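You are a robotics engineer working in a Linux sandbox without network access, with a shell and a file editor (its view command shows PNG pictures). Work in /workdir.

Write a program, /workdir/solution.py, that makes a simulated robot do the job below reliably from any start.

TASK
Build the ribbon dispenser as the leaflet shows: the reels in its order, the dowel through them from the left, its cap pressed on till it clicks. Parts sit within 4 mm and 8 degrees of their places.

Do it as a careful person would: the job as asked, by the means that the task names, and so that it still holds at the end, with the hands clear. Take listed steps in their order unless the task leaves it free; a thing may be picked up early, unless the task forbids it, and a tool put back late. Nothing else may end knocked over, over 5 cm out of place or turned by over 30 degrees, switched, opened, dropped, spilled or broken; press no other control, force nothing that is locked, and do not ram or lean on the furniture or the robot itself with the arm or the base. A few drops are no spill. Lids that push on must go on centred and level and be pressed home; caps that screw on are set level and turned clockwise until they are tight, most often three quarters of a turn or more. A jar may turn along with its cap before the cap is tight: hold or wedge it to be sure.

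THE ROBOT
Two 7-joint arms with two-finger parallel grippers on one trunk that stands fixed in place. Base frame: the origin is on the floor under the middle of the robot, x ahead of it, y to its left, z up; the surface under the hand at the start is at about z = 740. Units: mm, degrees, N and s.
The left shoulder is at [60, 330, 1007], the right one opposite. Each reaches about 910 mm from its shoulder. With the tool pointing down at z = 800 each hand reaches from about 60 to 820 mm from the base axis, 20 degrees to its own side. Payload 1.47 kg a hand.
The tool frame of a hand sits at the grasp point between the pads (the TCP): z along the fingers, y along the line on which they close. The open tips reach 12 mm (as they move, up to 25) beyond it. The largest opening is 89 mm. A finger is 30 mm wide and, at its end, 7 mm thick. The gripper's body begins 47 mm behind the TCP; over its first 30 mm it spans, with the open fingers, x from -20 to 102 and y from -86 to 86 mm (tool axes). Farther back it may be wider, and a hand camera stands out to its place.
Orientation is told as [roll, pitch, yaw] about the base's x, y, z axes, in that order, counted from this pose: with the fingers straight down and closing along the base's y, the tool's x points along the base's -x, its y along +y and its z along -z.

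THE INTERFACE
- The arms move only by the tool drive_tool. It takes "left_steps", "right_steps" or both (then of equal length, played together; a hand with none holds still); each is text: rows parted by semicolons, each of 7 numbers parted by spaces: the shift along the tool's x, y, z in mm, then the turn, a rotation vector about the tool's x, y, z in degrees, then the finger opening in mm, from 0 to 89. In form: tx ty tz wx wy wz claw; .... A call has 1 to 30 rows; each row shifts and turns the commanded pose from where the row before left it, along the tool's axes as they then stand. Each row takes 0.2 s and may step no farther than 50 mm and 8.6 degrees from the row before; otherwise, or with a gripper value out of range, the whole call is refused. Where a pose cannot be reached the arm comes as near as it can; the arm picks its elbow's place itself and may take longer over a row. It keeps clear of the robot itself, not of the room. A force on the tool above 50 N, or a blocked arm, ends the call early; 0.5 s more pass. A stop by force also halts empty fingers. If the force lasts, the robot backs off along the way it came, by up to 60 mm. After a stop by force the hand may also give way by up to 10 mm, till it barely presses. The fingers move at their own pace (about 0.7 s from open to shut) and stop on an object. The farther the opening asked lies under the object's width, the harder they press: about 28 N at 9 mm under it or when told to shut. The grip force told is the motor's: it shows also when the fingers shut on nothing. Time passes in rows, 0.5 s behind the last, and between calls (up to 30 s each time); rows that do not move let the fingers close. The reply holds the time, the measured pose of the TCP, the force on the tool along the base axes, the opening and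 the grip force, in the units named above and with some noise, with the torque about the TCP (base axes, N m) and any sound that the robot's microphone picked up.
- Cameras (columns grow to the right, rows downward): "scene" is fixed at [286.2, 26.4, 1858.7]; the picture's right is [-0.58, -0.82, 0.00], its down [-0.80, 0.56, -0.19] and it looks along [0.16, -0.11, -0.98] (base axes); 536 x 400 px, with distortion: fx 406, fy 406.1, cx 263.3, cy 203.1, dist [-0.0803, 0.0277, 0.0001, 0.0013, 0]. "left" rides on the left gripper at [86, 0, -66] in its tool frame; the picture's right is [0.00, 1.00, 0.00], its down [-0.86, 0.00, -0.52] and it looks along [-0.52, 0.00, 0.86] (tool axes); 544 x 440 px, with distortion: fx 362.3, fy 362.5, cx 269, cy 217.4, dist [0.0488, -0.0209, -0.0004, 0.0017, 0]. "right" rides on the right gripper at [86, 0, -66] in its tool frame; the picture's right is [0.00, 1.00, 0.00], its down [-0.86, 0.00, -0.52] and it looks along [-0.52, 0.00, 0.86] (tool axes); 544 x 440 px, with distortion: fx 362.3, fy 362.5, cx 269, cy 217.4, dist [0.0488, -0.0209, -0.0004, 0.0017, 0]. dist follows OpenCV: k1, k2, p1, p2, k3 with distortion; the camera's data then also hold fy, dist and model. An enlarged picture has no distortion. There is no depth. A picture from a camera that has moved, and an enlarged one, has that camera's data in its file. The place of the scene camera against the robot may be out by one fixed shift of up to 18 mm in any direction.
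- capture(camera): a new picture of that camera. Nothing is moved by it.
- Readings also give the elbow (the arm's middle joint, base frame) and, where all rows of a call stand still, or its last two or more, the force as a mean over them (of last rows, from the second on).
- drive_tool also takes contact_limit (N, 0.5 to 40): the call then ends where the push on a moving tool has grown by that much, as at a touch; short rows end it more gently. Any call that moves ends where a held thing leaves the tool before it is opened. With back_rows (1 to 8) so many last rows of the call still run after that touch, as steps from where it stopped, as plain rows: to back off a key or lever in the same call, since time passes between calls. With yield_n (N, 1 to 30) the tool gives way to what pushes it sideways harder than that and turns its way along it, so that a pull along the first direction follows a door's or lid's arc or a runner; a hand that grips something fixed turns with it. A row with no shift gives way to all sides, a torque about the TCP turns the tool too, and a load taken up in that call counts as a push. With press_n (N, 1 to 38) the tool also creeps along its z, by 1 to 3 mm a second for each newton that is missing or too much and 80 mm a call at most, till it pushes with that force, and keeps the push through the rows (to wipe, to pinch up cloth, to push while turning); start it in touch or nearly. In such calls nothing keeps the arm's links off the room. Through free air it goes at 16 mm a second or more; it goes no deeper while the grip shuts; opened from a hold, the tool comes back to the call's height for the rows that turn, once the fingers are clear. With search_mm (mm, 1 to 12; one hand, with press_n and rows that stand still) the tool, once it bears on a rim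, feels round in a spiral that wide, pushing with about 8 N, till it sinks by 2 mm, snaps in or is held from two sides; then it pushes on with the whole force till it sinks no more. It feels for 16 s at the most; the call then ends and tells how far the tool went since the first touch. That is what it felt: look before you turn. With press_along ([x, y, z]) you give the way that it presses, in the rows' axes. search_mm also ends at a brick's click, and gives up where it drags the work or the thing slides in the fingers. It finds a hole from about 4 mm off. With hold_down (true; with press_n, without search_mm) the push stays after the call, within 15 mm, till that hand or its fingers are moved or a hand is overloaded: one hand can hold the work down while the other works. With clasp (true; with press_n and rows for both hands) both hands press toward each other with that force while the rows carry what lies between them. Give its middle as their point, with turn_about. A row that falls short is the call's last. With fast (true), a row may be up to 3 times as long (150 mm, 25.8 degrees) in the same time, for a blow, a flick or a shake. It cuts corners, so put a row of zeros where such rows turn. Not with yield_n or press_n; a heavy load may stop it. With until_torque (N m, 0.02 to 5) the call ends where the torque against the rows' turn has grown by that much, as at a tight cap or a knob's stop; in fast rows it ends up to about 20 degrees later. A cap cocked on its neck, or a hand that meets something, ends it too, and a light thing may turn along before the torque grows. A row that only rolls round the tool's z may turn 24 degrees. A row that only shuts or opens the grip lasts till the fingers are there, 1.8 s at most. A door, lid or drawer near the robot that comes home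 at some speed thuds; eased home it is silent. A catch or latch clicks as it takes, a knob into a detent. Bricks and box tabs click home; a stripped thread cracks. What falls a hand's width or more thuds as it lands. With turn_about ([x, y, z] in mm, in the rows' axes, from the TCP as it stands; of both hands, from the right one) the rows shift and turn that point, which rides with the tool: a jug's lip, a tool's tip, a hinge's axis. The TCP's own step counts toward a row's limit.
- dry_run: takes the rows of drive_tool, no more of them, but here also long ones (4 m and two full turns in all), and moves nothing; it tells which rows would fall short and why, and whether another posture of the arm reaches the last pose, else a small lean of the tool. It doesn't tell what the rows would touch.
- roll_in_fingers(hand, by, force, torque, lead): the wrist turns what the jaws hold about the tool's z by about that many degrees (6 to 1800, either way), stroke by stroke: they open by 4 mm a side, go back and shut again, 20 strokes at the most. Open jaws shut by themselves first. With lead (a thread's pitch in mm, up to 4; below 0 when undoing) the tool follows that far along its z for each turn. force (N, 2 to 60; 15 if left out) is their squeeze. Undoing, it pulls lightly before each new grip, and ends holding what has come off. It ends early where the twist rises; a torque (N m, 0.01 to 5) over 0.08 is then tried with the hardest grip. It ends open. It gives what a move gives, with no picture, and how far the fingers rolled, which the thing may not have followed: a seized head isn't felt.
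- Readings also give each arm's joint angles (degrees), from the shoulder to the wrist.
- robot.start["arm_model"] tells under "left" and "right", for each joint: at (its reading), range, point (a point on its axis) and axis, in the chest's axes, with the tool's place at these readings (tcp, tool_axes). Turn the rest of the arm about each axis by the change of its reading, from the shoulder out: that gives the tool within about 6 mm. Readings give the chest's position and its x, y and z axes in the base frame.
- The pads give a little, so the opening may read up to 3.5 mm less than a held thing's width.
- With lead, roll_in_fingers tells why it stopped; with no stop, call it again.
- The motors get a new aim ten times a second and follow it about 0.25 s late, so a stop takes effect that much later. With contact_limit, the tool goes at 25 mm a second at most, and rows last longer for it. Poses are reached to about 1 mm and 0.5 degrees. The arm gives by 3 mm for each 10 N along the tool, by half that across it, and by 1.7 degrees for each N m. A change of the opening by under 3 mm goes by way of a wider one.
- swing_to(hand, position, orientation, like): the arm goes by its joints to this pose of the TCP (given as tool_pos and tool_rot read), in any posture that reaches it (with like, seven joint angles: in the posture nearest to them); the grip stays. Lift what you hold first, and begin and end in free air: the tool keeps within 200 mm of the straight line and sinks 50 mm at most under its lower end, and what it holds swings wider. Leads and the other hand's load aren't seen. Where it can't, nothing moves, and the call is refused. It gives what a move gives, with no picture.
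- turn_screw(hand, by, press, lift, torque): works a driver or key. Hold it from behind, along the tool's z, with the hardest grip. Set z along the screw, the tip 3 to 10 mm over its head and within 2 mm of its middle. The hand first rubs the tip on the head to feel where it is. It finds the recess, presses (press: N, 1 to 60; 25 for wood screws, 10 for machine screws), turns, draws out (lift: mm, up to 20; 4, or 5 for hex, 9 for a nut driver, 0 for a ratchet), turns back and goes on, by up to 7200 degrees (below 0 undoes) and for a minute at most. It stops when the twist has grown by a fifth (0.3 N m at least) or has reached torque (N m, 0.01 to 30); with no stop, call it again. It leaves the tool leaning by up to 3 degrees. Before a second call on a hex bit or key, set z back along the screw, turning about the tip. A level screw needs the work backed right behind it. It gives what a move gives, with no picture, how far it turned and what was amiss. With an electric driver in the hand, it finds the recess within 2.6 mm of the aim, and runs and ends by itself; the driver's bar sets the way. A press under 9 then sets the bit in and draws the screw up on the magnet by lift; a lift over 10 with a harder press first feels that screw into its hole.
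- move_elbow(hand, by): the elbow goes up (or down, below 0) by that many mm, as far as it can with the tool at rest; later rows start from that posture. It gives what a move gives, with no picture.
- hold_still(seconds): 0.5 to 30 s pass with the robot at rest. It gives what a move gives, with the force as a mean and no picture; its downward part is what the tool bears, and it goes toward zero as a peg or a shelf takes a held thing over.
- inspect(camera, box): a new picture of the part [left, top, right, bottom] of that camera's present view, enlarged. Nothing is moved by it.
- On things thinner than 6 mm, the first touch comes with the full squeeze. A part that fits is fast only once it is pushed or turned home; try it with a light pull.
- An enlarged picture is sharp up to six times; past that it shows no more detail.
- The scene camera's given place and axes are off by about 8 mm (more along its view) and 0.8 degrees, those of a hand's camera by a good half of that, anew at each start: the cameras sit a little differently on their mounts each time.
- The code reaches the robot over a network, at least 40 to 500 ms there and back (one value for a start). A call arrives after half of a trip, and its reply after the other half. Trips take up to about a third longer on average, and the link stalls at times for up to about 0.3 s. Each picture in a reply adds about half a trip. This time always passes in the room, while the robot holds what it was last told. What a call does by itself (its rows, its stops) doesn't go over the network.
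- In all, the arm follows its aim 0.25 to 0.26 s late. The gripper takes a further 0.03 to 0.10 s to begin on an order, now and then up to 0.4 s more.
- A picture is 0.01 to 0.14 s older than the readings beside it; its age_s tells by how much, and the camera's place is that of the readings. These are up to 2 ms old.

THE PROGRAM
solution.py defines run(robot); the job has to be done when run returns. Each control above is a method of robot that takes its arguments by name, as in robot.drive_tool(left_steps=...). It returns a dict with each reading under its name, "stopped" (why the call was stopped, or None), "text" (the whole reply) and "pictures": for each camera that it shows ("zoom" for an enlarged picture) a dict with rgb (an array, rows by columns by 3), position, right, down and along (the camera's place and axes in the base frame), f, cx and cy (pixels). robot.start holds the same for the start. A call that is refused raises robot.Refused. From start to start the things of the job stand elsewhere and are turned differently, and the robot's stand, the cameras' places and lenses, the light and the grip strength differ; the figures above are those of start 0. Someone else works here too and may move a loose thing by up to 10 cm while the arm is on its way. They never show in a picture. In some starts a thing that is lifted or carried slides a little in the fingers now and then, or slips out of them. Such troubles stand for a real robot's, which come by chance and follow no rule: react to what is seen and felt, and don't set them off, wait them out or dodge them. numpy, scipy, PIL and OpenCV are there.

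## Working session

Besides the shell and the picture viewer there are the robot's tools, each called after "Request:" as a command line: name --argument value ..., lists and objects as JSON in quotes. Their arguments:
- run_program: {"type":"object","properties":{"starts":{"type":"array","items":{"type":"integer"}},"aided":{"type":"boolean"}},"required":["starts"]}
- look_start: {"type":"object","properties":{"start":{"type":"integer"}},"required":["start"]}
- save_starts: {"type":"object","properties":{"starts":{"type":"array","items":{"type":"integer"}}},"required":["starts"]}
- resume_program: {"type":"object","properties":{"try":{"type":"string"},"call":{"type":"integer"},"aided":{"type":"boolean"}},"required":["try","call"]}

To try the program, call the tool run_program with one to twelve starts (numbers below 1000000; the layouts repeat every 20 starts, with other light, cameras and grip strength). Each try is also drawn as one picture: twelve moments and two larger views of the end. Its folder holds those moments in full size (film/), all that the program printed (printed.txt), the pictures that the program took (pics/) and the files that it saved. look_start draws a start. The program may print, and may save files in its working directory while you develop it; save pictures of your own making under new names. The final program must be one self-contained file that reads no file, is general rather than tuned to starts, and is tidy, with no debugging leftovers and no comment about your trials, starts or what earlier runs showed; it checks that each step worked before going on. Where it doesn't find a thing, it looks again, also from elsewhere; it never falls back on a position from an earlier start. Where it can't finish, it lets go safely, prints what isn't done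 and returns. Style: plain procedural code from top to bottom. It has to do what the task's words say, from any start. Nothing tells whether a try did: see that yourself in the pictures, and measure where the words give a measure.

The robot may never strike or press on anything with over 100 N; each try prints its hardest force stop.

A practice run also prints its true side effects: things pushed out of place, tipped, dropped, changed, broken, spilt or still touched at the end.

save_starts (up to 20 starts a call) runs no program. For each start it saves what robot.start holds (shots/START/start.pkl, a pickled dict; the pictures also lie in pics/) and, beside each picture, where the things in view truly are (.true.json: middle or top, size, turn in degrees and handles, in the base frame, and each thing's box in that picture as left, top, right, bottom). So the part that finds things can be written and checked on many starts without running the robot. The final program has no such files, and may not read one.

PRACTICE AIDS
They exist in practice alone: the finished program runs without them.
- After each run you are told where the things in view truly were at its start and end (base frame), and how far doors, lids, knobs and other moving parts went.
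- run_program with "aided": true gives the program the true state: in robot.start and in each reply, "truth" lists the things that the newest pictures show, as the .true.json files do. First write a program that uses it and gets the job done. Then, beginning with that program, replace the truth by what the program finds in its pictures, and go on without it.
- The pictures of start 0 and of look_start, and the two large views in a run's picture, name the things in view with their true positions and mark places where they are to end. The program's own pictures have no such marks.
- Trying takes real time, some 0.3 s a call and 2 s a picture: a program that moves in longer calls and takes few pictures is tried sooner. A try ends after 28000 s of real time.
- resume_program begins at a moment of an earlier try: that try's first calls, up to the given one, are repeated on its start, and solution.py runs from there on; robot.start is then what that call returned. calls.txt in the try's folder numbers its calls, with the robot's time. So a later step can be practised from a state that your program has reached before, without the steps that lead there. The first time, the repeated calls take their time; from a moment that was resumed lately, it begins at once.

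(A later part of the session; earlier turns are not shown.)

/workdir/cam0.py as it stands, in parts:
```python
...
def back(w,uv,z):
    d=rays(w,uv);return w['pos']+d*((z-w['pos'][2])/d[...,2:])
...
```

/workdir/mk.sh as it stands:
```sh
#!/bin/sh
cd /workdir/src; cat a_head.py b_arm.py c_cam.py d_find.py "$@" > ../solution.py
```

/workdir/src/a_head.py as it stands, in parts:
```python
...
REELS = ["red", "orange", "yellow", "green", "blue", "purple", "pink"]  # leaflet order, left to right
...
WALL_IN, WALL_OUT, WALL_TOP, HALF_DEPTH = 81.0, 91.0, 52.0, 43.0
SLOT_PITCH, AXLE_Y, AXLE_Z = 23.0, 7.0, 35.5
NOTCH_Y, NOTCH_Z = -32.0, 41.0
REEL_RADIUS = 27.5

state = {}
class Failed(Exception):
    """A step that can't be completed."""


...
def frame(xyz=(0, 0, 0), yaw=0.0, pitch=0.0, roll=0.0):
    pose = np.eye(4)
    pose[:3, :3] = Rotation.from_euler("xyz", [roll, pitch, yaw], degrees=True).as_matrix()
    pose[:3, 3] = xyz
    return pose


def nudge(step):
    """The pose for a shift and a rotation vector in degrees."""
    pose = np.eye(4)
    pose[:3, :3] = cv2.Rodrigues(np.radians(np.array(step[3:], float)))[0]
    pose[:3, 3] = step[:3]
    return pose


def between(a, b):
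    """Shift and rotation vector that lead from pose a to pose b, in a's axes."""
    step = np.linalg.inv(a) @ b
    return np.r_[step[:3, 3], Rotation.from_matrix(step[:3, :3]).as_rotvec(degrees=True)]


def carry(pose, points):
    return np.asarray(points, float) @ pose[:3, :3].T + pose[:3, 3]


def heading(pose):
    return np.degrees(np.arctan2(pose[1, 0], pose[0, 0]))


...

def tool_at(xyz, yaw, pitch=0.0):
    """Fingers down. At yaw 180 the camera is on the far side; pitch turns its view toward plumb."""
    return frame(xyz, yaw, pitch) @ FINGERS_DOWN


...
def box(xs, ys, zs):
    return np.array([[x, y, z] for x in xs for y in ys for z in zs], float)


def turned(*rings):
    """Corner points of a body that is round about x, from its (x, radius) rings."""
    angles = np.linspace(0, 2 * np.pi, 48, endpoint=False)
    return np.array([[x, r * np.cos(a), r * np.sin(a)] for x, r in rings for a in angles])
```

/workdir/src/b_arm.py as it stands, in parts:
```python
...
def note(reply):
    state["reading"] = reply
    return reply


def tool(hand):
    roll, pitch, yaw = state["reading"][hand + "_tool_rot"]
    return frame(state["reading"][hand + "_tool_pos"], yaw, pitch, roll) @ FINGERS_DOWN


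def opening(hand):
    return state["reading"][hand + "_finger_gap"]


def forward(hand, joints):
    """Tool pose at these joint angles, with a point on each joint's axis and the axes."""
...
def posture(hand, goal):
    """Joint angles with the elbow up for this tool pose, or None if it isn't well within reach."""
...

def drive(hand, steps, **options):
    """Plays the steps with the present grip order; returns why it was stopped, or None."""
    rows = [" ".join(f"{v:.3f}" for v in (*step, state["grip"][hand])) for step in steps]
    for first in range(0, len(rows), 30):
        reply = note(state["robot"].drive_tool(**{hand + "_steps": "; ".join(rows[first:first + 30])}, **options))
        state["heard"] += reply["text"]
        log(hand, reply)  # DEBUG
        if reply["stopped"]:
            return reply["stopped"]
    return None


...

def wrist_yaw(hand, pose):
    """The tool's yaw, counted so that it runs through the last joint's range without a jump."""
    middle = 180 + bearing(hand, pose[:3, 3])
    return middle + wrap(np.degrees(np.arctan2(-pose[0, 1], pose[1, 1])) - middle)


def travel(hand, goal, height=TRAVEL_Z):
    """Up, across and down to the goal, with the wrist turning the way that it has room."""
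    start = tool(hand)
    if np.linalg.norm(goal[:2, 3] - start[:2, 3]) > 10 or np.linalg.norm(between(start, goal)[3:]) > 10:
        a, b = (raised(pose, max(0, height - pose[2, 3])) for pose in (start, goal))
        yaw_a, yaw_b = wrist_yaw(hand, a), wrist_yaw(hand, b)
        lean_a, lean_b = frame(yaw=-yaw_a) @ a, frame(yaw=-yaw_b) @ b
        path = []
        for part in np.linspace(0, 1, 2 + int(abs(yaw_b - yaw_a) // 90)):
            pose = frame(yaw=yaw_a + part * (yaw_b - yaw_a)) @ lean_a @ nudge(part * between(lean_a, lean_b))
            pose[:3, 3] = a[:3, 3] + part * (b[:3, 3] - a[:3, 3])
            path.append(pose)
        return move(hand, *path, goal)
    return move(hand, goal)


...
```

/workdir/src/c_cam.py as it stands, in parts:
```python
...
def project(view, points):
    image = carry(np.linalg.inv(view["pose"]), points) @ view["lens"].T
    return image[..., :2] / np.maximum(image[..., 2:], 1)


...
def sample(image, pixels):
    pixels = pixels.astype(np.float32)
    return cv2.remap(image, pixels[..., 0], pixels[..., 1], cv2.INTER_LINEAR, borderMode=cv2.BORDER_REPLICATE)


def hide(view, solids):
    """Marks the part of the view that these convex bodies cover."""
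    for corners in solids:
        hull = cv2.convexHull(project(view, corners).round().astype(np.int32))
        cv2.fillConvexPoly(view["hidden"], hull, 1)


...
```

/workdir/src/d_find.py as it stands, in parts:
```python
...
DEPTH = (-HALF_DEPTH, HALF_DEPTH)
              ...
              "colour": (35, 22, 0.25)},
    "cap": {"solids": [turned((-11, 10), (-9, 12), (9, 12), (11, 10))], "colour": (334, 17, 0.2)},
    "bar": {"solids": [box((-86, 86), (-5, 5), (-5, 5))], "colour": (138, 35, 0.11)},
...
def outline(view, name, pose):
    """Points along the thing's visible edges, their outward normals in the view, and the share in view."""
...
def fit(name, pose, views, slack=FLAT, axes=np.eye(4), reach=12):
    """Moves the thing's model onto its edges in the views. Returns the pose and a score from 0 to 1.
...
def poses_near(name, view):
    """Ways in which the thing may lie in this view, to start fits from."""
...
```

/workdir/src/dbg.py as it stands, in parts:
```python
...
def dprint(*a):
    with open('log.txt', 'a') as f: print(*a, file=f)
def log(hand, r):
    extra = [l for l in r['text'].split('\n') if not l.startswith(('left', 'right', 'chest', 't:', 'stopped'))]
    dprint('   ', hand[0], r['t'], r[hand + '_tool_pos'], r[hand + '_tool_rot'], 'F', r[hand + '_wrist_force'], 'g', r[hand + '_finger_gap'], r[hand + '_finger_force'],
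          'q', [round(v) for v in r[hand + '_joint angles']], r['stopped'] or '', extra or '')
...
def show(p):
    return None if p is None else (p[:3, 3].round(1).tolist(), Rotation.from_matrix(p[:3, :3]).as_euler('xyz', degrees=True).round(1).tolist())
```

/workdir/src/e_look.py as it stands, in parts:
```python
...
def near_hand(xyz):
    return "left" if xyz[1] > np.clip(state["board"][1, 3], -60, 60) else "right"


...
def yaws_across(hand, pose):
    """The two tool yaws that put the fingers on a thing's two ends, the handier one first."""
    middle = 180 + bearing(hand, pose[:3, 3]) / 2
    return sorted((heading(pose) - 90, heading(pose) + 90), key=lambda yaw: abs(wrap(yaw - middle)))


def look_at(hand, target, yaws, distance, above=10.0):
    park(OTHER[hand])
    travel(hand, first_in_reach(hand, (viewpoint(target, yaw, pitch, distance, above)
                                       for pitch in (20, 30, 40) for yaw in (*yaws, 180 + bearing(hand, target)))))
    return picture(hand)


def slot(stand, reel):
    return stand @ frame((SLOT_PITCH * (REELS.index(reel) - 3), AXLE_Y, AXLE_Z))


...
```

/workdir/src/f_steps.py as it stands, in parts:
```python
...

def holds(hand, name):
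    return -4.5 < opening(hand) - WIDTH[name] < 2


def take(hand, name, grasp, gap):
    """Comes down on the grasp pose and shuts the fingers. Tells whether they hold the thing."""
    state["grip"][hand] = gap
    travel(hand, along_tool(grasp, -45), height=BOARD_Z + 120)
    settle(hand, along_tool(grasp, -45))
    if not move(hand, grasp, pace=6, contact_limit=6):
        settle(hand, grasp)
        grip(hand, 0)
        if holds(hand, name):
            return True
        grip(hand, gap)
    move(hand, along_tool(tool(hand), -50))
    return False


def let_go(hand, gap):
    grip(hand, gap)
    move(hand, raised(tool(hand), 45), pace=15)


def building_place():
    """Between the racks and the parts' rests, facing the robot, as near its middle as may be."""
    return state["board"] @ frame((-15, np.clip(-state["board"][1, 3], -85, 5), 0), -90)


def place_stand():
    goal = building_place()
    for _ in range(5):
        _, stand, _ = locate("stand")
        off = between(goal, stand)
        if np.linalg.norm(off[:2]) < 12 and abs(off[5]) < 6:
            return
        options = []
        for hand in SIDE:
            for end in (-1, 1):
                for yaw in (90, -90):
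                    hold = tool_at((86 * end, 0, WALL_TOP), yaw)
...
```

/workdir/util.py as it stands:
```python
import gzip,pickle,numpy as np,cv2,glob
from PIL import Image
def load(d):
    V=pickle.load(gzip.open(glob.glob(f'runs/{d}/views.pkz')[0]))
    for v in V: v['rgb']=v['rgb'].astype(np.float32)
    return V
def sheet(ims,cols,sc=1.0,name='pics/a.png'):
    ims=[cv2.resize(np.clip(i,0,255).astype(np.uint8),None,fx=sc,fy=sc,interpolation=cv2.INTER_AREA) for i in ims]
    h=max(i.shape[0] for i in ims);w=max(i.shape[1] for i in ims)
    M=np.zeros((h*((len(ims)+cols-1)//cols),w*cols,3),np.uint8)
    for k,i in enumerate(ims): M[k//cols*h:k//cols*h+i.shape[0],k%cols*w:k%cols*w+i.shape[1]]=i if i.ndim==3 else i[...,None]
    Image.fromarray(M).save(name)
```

View /workdir/runs/010_start8/film.png

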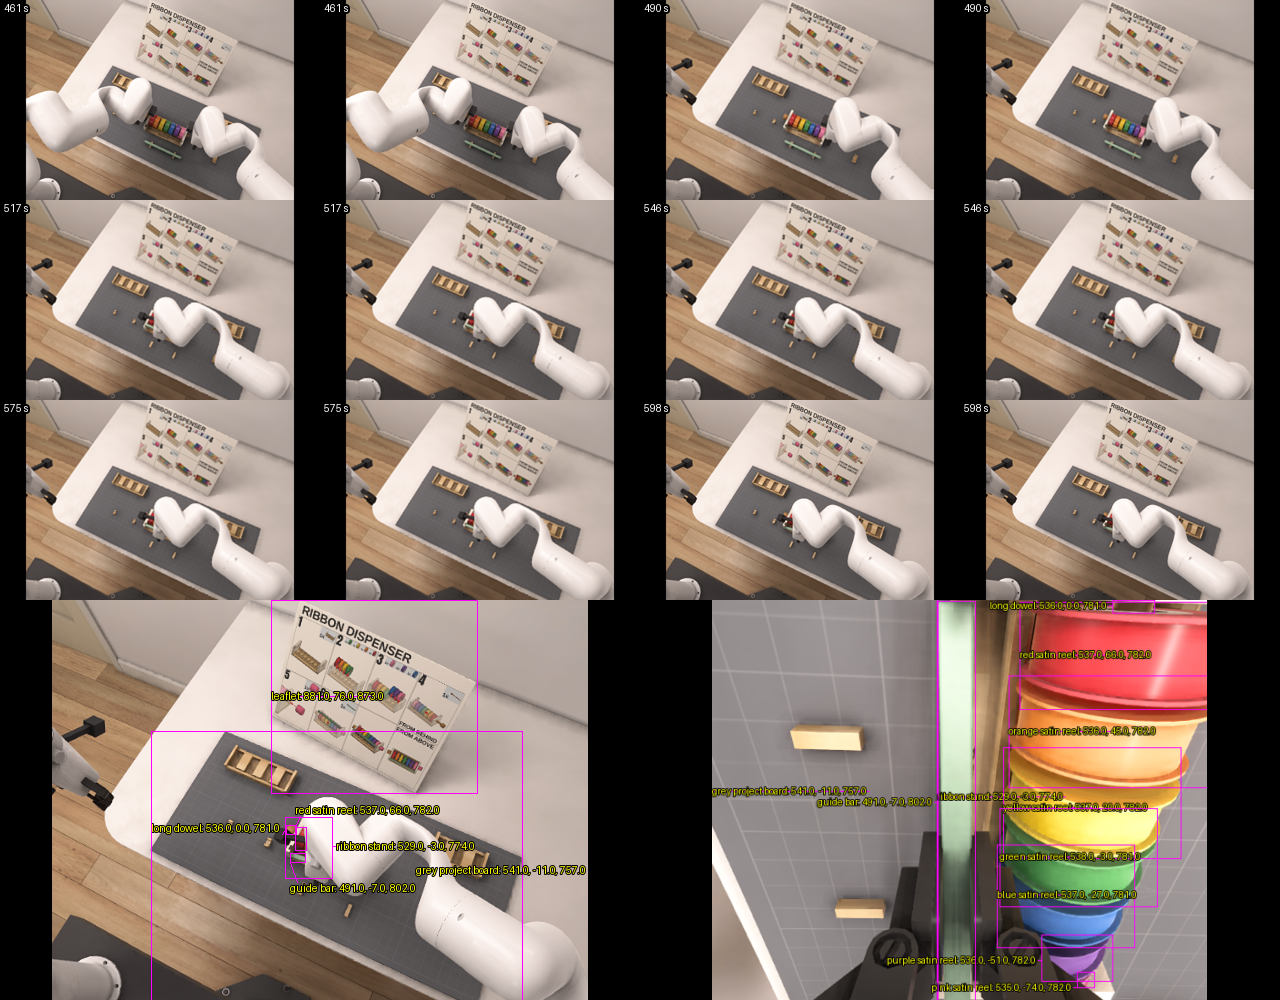

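```bash
cd /workdir; grep -E "picture|seated|held|dowel|^in|find" runs/008_start8/log.txt | sed -n '70,125p' | cut -c1-150; rm -f pics/a.png; python3 -c "
from util import *
V=load('008_start8')
sheet([V[i]['rgb'] for i in (36,37,39,41,44,49)],3,0.9)"
```

```text
held 1.0 ([-0.5, 0.0, 41.9], [-165.1, -0.1, -90.0]) ([0.2, 0.1, 40.5], [-165.1, -0.1, -90.0])
    picture 31 right
find stand 0.89 ([525.2, -6.0, 748.0], [0.0, 0.0, -89.0])
seated blue 0.87058824 [ 3.4  2.2  0.   0.  -4.1 -0.1]
find purple 0.84 ([650.9, -217.3, 781.0], [0.0, 0.0, 89.1])
    picture 32 right
find purple 0.83 ([650.3, -216.2, 781.0], [0.0, 0.0, 90.2])
    picture 33 right
find stand 0.92 ([525.2, -6.1, 748.0], [0.0, 0.0, -89.0])
held 0.9732156 ([0.4, 0.0, 42.3], [-165.0, -0.1, -89.8]) ([1.5, 0.0, 40.6], [-165.0, -0.1, -89.8])
    picture 34 right
find stand 0.99 ([525.3, -6.2, 748.0], [0.0, 0.0, -89.0])
seated purple 0.8447033 [ 1.9  2.1  0.  -0.  -1.5 -0.3]
find pink 0.46 ([655.1, 224.8, 781.0], [0.0, 0.0, 77.7])
find pink 1.0 ([651.6, 215.8, 781.0], [0.0, 0.0, 89.6])
    picture 35 left
find pink 0.88 ([651.8, 215.9, 781.0], [0.0, 0.0, 89.9])
    picture 36 left
find stand 0.95 ([525.8, -6.5, 748.0], [0.0, 0.0, -89.6])
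held 0.95164615 ([0.4, 0.0, 42.0], [-165.1, 0.1, -90.2]) ([1.7, 0.3, 39.4], [-165.1, 0.1, -90.2])
    picture 37 left
find stand 0.99 ([525.6, -6.5, 748.0], [0.0, 0.0, -89.6])
seated pink 0.5785767 [ 1.8  1.2  0.  -0.   0.2  0. ]
find dowel 1.0 ([496.8, 213.6, 765.0], [0.0, 0.0, -90.2])
    picture 38 left
find dowel 0.96 ([496.2, 211.5, 765.0], [0.0, 0.0, -90.2])
    picture 39 left
    picture 40 right
    picture 41 right
    picture 42 right
dowel 0.91591775 [ 0.22 -1.15 -0.3   0.    0.08  0.52] [-0.76 -0.09 -0.6   0.1   0.08 -0.04] ([525.6, -6.3, 748.0], [0.0, 0.0, -89.1])
in [-0.5  0.   0.6 -0.1 -0.4  0.1]
find cap 1.0 ([495.4, -251.6, 764.0], [0.0, 0.0, 90.6])
    picture 43 right
find cap 1.0 ([495.6, -251.6, 764.0], [0.0, 0.0, 90.4])
    picture 44 right
    picture 45 right
find bar 0.63 ([436.5, -30.8, 761.0], [0.0, 0.0, 89.8])
    picture 46 right
find bar 0.97 ([435.6, -30.5, 761.0], [0.0, 0.0, 90.4])
    picture 47 right
find stand 0.84 ([526.3, -8.0, 748.0], [0.0, 0.0, -89.2])
held 0.862666 ([0.1, -0.5, 20.9], [-179.9, -0.0, 0.4]) ([0.2, 0.3, 21.0], [-179.9, 0.8, -0.2])
    picture 48 right
    picture 49 right
find stand 0.63 ([524.7, -8.2, 748.0], [0.0, 0.0, -88.5])
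    picture 50 right
find stand 0.68 ([525.9, -8.6, 748.0], [0.0, 0.0, -89.1])
    picture 51 right
find stand 0.39 ([638.9, 251.2, 748.0], [0.0, 0.0, 90.4])
    picture 52 right
find stand 0.33 ([311.4, -294.3, 748.0], [0.0, 0.0, -89.5])
    picture 53 right
find stand 0.55 ([526.6, -7.9, 748.0], [0.0, 0.0, 91.0])
    picture 54 right
find stand 0.22 ([274.5, 305.1, 748.0], [0.0, 0.0, 179.1])
```

View /workdir/pics/a.png

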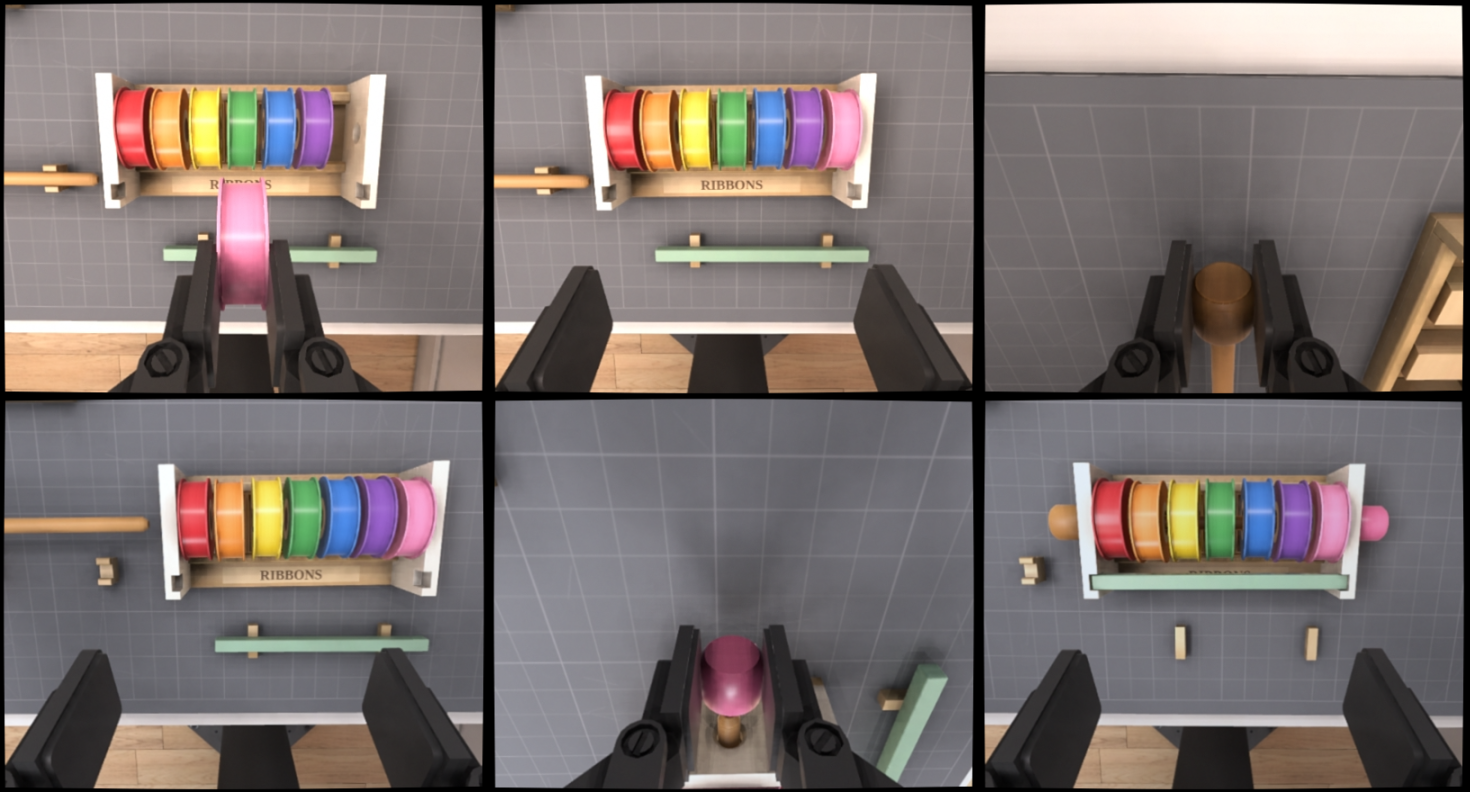

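```bash
cd /workdir; cp -r src src_008; python3 - <<'EOF'
import re
def sub(path, a, b):
    s = open(path).read(); assert s.count(a) == 1, (path, a, s.count(a)); open(path, 'w').write(s.replace(a, b))
sub('src/a_head.py', '''SLOT_PITCH, AXLE_Y, AXLE_Z = 23.0, 7.0, 35.5
NOTCH_Y, NOTCH_Z = -32.0, 41.0
REEL_RADIUS = 27.5
''', '''SLOT_PITCH, AXLE_Y, HOLE_Z, NOTCH_Y = 23.0, 7.0, 35.0, -32.0
REEL_RADIUS = 27.5
WIDTH = {"stand": 10, "dowel": 24, "cap": 24, "bar": 10, **{reel: 18 for reel in REELS}}  # where it is gripped
PLACES = {**{reel: (SLOT_PITCH * (number - 3), AXLE_Y, 33.5) for number, reel in enumerate(REELS)},
          "dowel": (-2, AXLE_Y, 33), "cap": (103, AXLE_Y, 33), "bar": (0, NOTCH_Y, 46)}  # in the stand's frame
''')
sub('src/a_head.py', '"""A step that can\'t be completed."""', '"""A step that went wrong."""')
sub('src/a_head.py', '''def tool_at(''', '''def backed(pose, by):
    """The tool pose drawn back along the fingers."""
    return pose @ frame((0, 0, -by))


def levelled(pose):
    """The same place and x axis, with the y axis level."""
    return frame(pose[:3, 3], heading(pose), -np.degrees(np.arcsin(np.clip(pose[2, 0], -1, 1))))


def tool_at(''')
s = open('src/b_arm.py').read()
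a = s.index('def drive('); b = s.index('def wrist_yaw')
s = s[:a] + '''def holds(hand, name):
    return -4.5 < opening(hand) - WIDTH[name] < 2


def drive(hand, steps, **options):
    """Plays the steps with the present grip order. Tells whether a touch that was watched for ended them."""
    rows = [" ".join(f"{v:.3f}" for v in (*step, state["grip"][hand])) for step in steps]
    for first in range(0, len(rows), 30):
        reply = note(state["robot"].drive_tool(**{hand + "_steps": "; ".join(rows[first:first + 30])}, **options))
        log(hand, reply)  # DEBUG
        load = state["load"].get(hand)
        if load and not holds(hand, load["name"]):
            state["seen"][load["name"]] = tool(hand) @ load["seat"]
            del state["load"][hand]
            raise Failed(f"the {load['name']} slipped out of the fingers")
        if reply["stopped"] and "contact_limit" not in options:
            raise Failed(f"the {hand} arm was stopped: {reply['stopped']}")
        if reply["stopped"]:
            return True
    return False


def move(hand, *goals, pace=40.0, **options):
    """Straight lines through the goals, at most pace mm a row, and a moment to settle."""
    pose, steps = tool(hand), []
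    for goal in goals:
        whole = between(pose, goal)
        count = int(np.ceil(max(np.linalg.norm(whole[:3]) / pace, np.linalg.norm(whole[3:]) / 8, 0.1)))
        marks = [pose @ nudge(whole * k / count) for k in range(count + 1)]
        steps += [between(a, b) for a, b in zip(marks, marks[1:])]
        pose = goal
    return drive(hand, steps + [np.zeros(6)] * (1 if len(steps) < 2 else 3), **options)


def settle(hand, goal):
    """Trims out what the arm misses the goal by."""
    for _ in range(3):
        miss = between(tool(hand), goal)
        if np.linalg.norm(miss[:3]) < 0.7 and np.linalg.norm(miss[3:]) < 0.45:
            return
        move(hand, goal)
    if np.linalg.norm(between(tool(hand), goal)) > 4:
        raise Failed(f"the {hand} arm falls short of its goal")


def grip(hand, gap):
    state["grip"][hand] = gap
    drive(hand, [np.zeros(6)] * 2)


def lift_elbow(hand):
    """The elbow sinks as the arm moves about; this brings it back up, clear of the table."""
    best = posture(hand, tool(hand))
    if best is not None:
        now = np.array(state["reading"][hand + "_joint angles"])
        sunk = forward(hand, best)[1][3, 2] - forward(hand, now)[1][3, 2]
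        if sunk > 25:
            note(state["robot"].move_elbow(hand=hand, by=float(sunk)))
            dprint("   elbow", round(sunk))  # DEBUG
            log(hand, state["reading"])  # DEBUG


''' + s[b:]
s = s.replace('''        return move(hand, *path, goal)
    return move(hand, goal)
''', '''        lift_elbow(hand)
        move(hand, *path, goal)
    else:
        move(hand, goal)
''')
open('src/b_arm.py', 'w').write(s)
sub('src/d_find.py', '''    "cap": {"solids"''', '''    "head": {"solids": [turned((-109, 10), (-107, 12), (-91, 12), (-89, 10))], "colour": (35, 22, 0.25)},
    "cap": {"solids"''')
s = open('src/e_look.py').read()
a = s.index('def slot(')
s = s[:a] + '''def home(stand, name):
    return stand @ frame(PLACES[name])


def covered(view, stand, name):
    """The view with all marked as hidden that the stand and the parts in it may cover of this thing."""
    view = {**view, "hidden": view["hidden"].copy()}
    eye = view["pose"][:3, 3]
    for other in state["fitted"]:
        place = home(stand, other)
        if other == name or name == "bar":
            continue
        if other in REELS:
            if name not in REELS:
                hide(view, [carry(place, turned((-12, 31), (12, 31)))])
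            elif np.linalg.norm(place[:3, 3] - eye) < np.linalg.norm(home(stand, name)[:3, 3] - eye):
                hide(view, [carry(place, turned((-10.5, 28), (10.5, 28)))])
        elif other == "bar":
            hide(view, [carry(place, box((-88, 88), (-7, 7), (-6, 7)))])
        elif name == "stand":
            side = -1 if other == "dowel" else 1
            hide(view, [carry(stand @ frame((0, AXLE_Y, HOLE_Z)), turned((side * 100, 14), (side * 115, 14)))])
    if name in ("dowel", "cap"):
        hide(view, [carry(stand, box((side * 70, side * 92), DEPTH, (0, WALL_TOP))) for side in (-1, 1)])
    return view


def notch_contrast(view, stand):
    """How much darker the walls' tops are where this pose has the notches than at the back."""
    spots = box((-84, -83, 83, 84), (NOTCH_Y - 2, NOTCH_Y + 2, -NOTCH_Y - 2, -NOTCH_Y + 2), (WALL_TOP,))
    light = np.log(sample(view["rgb"], project(view, carry(stand, spots))[None])[0].mean(1) + 5)
    return light[spots[:, 1] > 0].mean() - light[spots[:, 1] < 0].mean()


def fit_stand(view, start):
    pose, score = fit("stand", start, [covered(view, start, "stand")])
    return pose, score * (1 if "bar" in state["fitted"] else np.clip(0.9 + notch_contrast(view, pose), 0.7, 1))


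def find(name, view, hint=None):
    """The thing's pose in this view or None. A hint is tried before the whole view is searched."""
    def attempt(start):
        return fit_stand(view, start) if name == "stand" else fit(name, start, [view], reach=18)

    pose, score = attempt(hint) if hint is not None else (None, 0.0)
    if score < 0.8:
        pose, score = max([(pose, score)] + [attempt(start) for start in poses_near(name, view)], key=lambda r: r[1])
    dprint("find", name, round(float(score), 2), show(pose))  # DEBUG
    return pose if score > (0.7 if name == "stand" else 0.55) else None


def search(name, hand=None):
    """Looks over the board part by part until the thing is seen; notes its rough pose."""
    for view in [] if name in state["seen"] else state["overview"]:
        pose = find(name, view)
        if pose is not None:
            state["seen"][name] = pose
            return
    likely = state["seen"].get(name, state["board"])[:3, 3]
    for x, distance in ((40, 390), (-90, 330), (110, 330)):
        targets = carry(state["board"], [(x, y, 0) for y in (0, 230, -230)])
        for target in sorted(targets, key=lambda spot: np.linalg.norm(spot - likely)):
            if hand in (None, near_hand(target)) or abs(target[1] - state["board"][1, 3]) < 50:
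                view = look_at(hand or near_hand(target), target, [180], distance)
                state["overview"].insert(0, view)
                pose = find(name, view)
                if pose is not None:
                    state["seen"][name] = pose
                    return
    raise Failed(f"the {name} was not found")


def locate(name, hand=None):
    """Takes a close look at the thing from above. Returns the hand that looked, the pose and the view."""
    distance = {"stand": 235, "dowel": 240, "bar": 220}.get(name, 190)
    if name not in state["seen"]:
        search(name, hand)
    for _ in range(5):
        hint = state["seen"][name]
        looker = hand or near_hand(hint[:3, 3])
        target = hint[:3, 3] + (0, 0, 26 if name == "stand" else 0)
        view = look_at(looker, target, yaws_across(looker, hint), distance)
        pose = find(name, view, hint)
        if pose is None:
            search(name, hand)
            continue
        state["seen"][name] = pose
        if np.linalg.norm(pose[:3, 3] - hint[:3, 3]) < 20:
            return looker, pose, view
    raise Failed(f"the {name} could not be located")


def seated(name, stand, view):
    """Whether the view shows this part at its place in the stand."""
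    place = home(stand, name)
    slack = (3, 3, 3, 0, 3, 3) if name in REELS or name == "bar" else (4, 2, 0, 0, 0, 0)
    pose, score = fit("head" if name == "dowel" else name, place, [covered(view, stand, name)], slack, stand, 10)
    off = between(place, pose)
    dprint("seated", name, round(float(score), 2), off.round(1))  # DEBUG
    if score > 0.5:
        state["seen"][name] = pose
    return score > 0.5 and np.linalg.norm(off[:3]) < 3.8 and np.linalg.norm(off[3:]) < (1.5 if name == "bar" else 7)
'''
open('src/e_look.py', 'w').write(s)
EOF
./mk.sh e_look.py dbg.py; cat > t11.py <<'EOF'
from t10 import *
s.dprint=lambda *a:print(*a)
V=load('008_start8'); s.state.update(board=s.frame((541,-11,748)),seen={})
for i,f in ((37,s.REELS),(41,s.REELS),(34,s.REELS[:6]),(31,s.REELS[:5]),(49,s.REELS+['dowel','cap','bar']),(57,s.REELS+['dowel','cap','bar'])):
    s.state['fitted']=f; print('view',i)
    st=s.find('stand',V[i],s.frame((526,-7,748),-89))
    for n in f: s.seated(n,st,V[i])
EOF
python3 t11.py
```

```text
view 37
find stand 0.96 ([525.7, -6.5, 748.0], [0.0, 0.0, -89.5])
seated red 0.89 [ 0.2  1.9  0.5  0.   0.4 -1.4]
seated orange 0.79 [ 0.3  1.4 -0.  -0.   0.   0.9]
seated yellow 0.79 [-0.4  2.2  1.2 -0.   0.9  0.3]
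seated green 0.99 [ 0.5  2.3  1.3  0.  -0.1 -0.4]
seated blue 0.9 [ 3.1  2.3  1.2  0.  -3.8 -0.1]
seated purple 0.97 [ 1.3  2.3  1.1  0.   0.1 -0.4]
seated pink 0.81 [ 2.1  1.1  1.3  0.   0.1 -0.1]
view 41
find stand 0.9 ([525.6, -6.3, 748.0], [0.0, 0.0, -89.1])
seated red 0.75 [-2.3  1.7  1.3 -0.   2.6  0.4]
seated orange 0.97 [-0.9  1.1  2.  -0.  -0.   0.8]
seated yellow 0.96 [ 0.7  2.1  1.2 -0.  -1.9  0.1]
seated green 0.85 [ 0.6  2.1  0.3 -0.  -0.1 -0.4]
seated blue 1.0 [ 1.3  2.1  0.8 -0.   0.1 -0. ]
seated purple 0.97 [ 1.   2.2  1.   0.   0.1 -0.3]
seated pink 0.99 [ 0.8  1.   1.3  0.  -1.   0.5]
view 34
find stand 0.93 ([525.5, -6.2, 748.0], [0.0, 0.0, -89.0])
seated red 0.95 [ 0.3  1.8  0.5  0.   0.4 -1.3]
seated orange 0.95 [-0.7  1.3  0.9  0.  -0.1  0.7]
seated yellow 0.99 [-1.3  2.   1.1  0.   3.2  0.2]
seated green 0.97 [ 0.7  2.   1.2  0.  -0.2 -0.4]
seated blue 0.92 [ 3.2  2.1  1.3  0.  -4.  -0.2]
seated purple 0.98 [ 1.5  2.1  0.9  0.   0.1 -0.3]
view 31
find stand 0.89 ([525.2, -6.0, 748.0], [0.0, 0.0, -89.0])
seated red 0.86 [ 0.2  2.1  0.3 -0.   0.6 -0.5]
seated orange 0.97 [-0.4  1.3  1.   0.  -0.   0.7]
seated yellow 0.95 [-0.9  2.3  1.2 -0.   3.2  0.4]
seated green 0.97 [ 0.9  2.4  0.7  0.  -0.1 -0.4]
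seated blue 0.87 [ 3.5  2.3  1.1  0.  -4.  -0.2]
view 49
find stand 0.56 ([525.8, -8.1, 748.0], [0.0, 0.0, -89.0])Traceback (most recent call last):
  File "/workdir/t11.py", line 7, in <module>
    for n in f: s.seated(n,st,V[i])
                ~~~~~~~~^^^^^^^^^^^
  File "/workdir/solution.py", line 742, in seated
    place = home(stand, name)
  File "/workdir/solution.py", line 649, in home
    return stand @ frame(PLACES[name])
           ~~~~~~^~~~~~~~~~~~~~~~~~~~~
ValueError: matmul: Input operand 0 does not have enough dimensions (has 0, gufunc core with signature (n?,k),(k,m?)->(n?,m?) requires 1)
```

```bash
cd /workdir; rm -f pics/a.png; cat > t12.py <<'EOF'
from t10 import *
s.dprint=lambda *a:print(*a)
V=load('008_start8'); s.state.update(board=s.frame((541,-11,748)),seen={})
ims=[]
def big(v,k=3):
    L=v['lens'].copy();L[:2]*=k;L[:2,2]+=(k-1)/2
    return cv2.resize(v['rgb'],None,fx=k,fy=k,interpolation=cv2.INTER_CUBIC).clip(0,255).astype(np.uint8),dict(v,lens=L)
def dr(v,vb,name,pose,im,col=(0,255,0)):
    p,n,_=s.outline(v,name,pose)
    for q in s.project(vb,p): cv2.circle(im,tuple((q*16).round().astype(int)),16,col,-1,shift=4)
for i,f in ((49,s.REELS+['dowel','cap','bar']),(37,s.REELS)):
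    s.state['fitted']=f; v=V[i]
    st,sc=s.fit_stand(v,s.frame((526,-7,748),-89)); print(sc,s.outline(s.covered(v,st,'stand'),'stand',st)[2])
    im,vb=big(v); dr(s.covered(v,st,'stand'),vb,'stand',st,im,(255,0,0))
    for n in f:
        s.seated(n,st,v)
        if n in ('green','blue','red','dowel','cap','bar'): dr(s.covered(v,st,n),vb,'head' if n=='dowel' else n,s.state['seen'].get(n,s.home(st,n)),im,(0,0,0) if n in s.REELS else (0,255,255))
    ims.append(im[190:740,180:1420])
sheet(ims,1)
EOF
python3 t12.py
```

```text
0.5603086923455594 0.3068340306834031
seated red 0.98 [ 0.2  1.7  0.4  0.   0.3 -1. ]
seated orange 0.98 [-0.4  0.3  1.1  0.  -0.1  0.4]
seated yellow 0.93 [-1.3  1.   0.9 -0.   3.2  0.1]
seated green 0.98 [ 0.2  1.8  2.3  0.  -0.1 -0.1]
seated blue 0.92 [ 3.3  2.   1.4 -0.  -4.  -0.5]
seated purple 0.98 [ 1.4  0.8  1.2  0.   0.  -0.1]
seated pink 0.83 [ 2.1  0.2  1.3  0.   0.3 -0.7]
seated dowel 1.0 [-2.8  0.6  0.   0.   0.  -0. ]
seated cap 1.0 [-0.7  0.1  0.   0.   0.  -0. ]
seated bar 0.61 [-0.1 -1.5 -3.1  0.  -0.3  0.2]
0.9635621544364449 0.5020979020979021
seated red 0.89 [ 0.2  1.9  0.5  0.   0.4 -1.4]
seated orange 0.79 [ 0.3  1.4 -0.  -0.   0.   0.9]
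seated yellow 0.79 [-0.4  2.2  1.2 -0.   0.9  0.3]
seated green 0.99 [ 0.5  2.3  1.3  0.  -0.1 -0.4]
seated blue 0.9 [ 3.1  2.3  1.2  0.  -3.8 -0.1]
seated purple 0.97 [ 1.3  2.3  1.1  0.   0.1 -0.4]
seated pink 0.81 [ 2.1  1.1  1.3  0.   0.1 -0.1]
```

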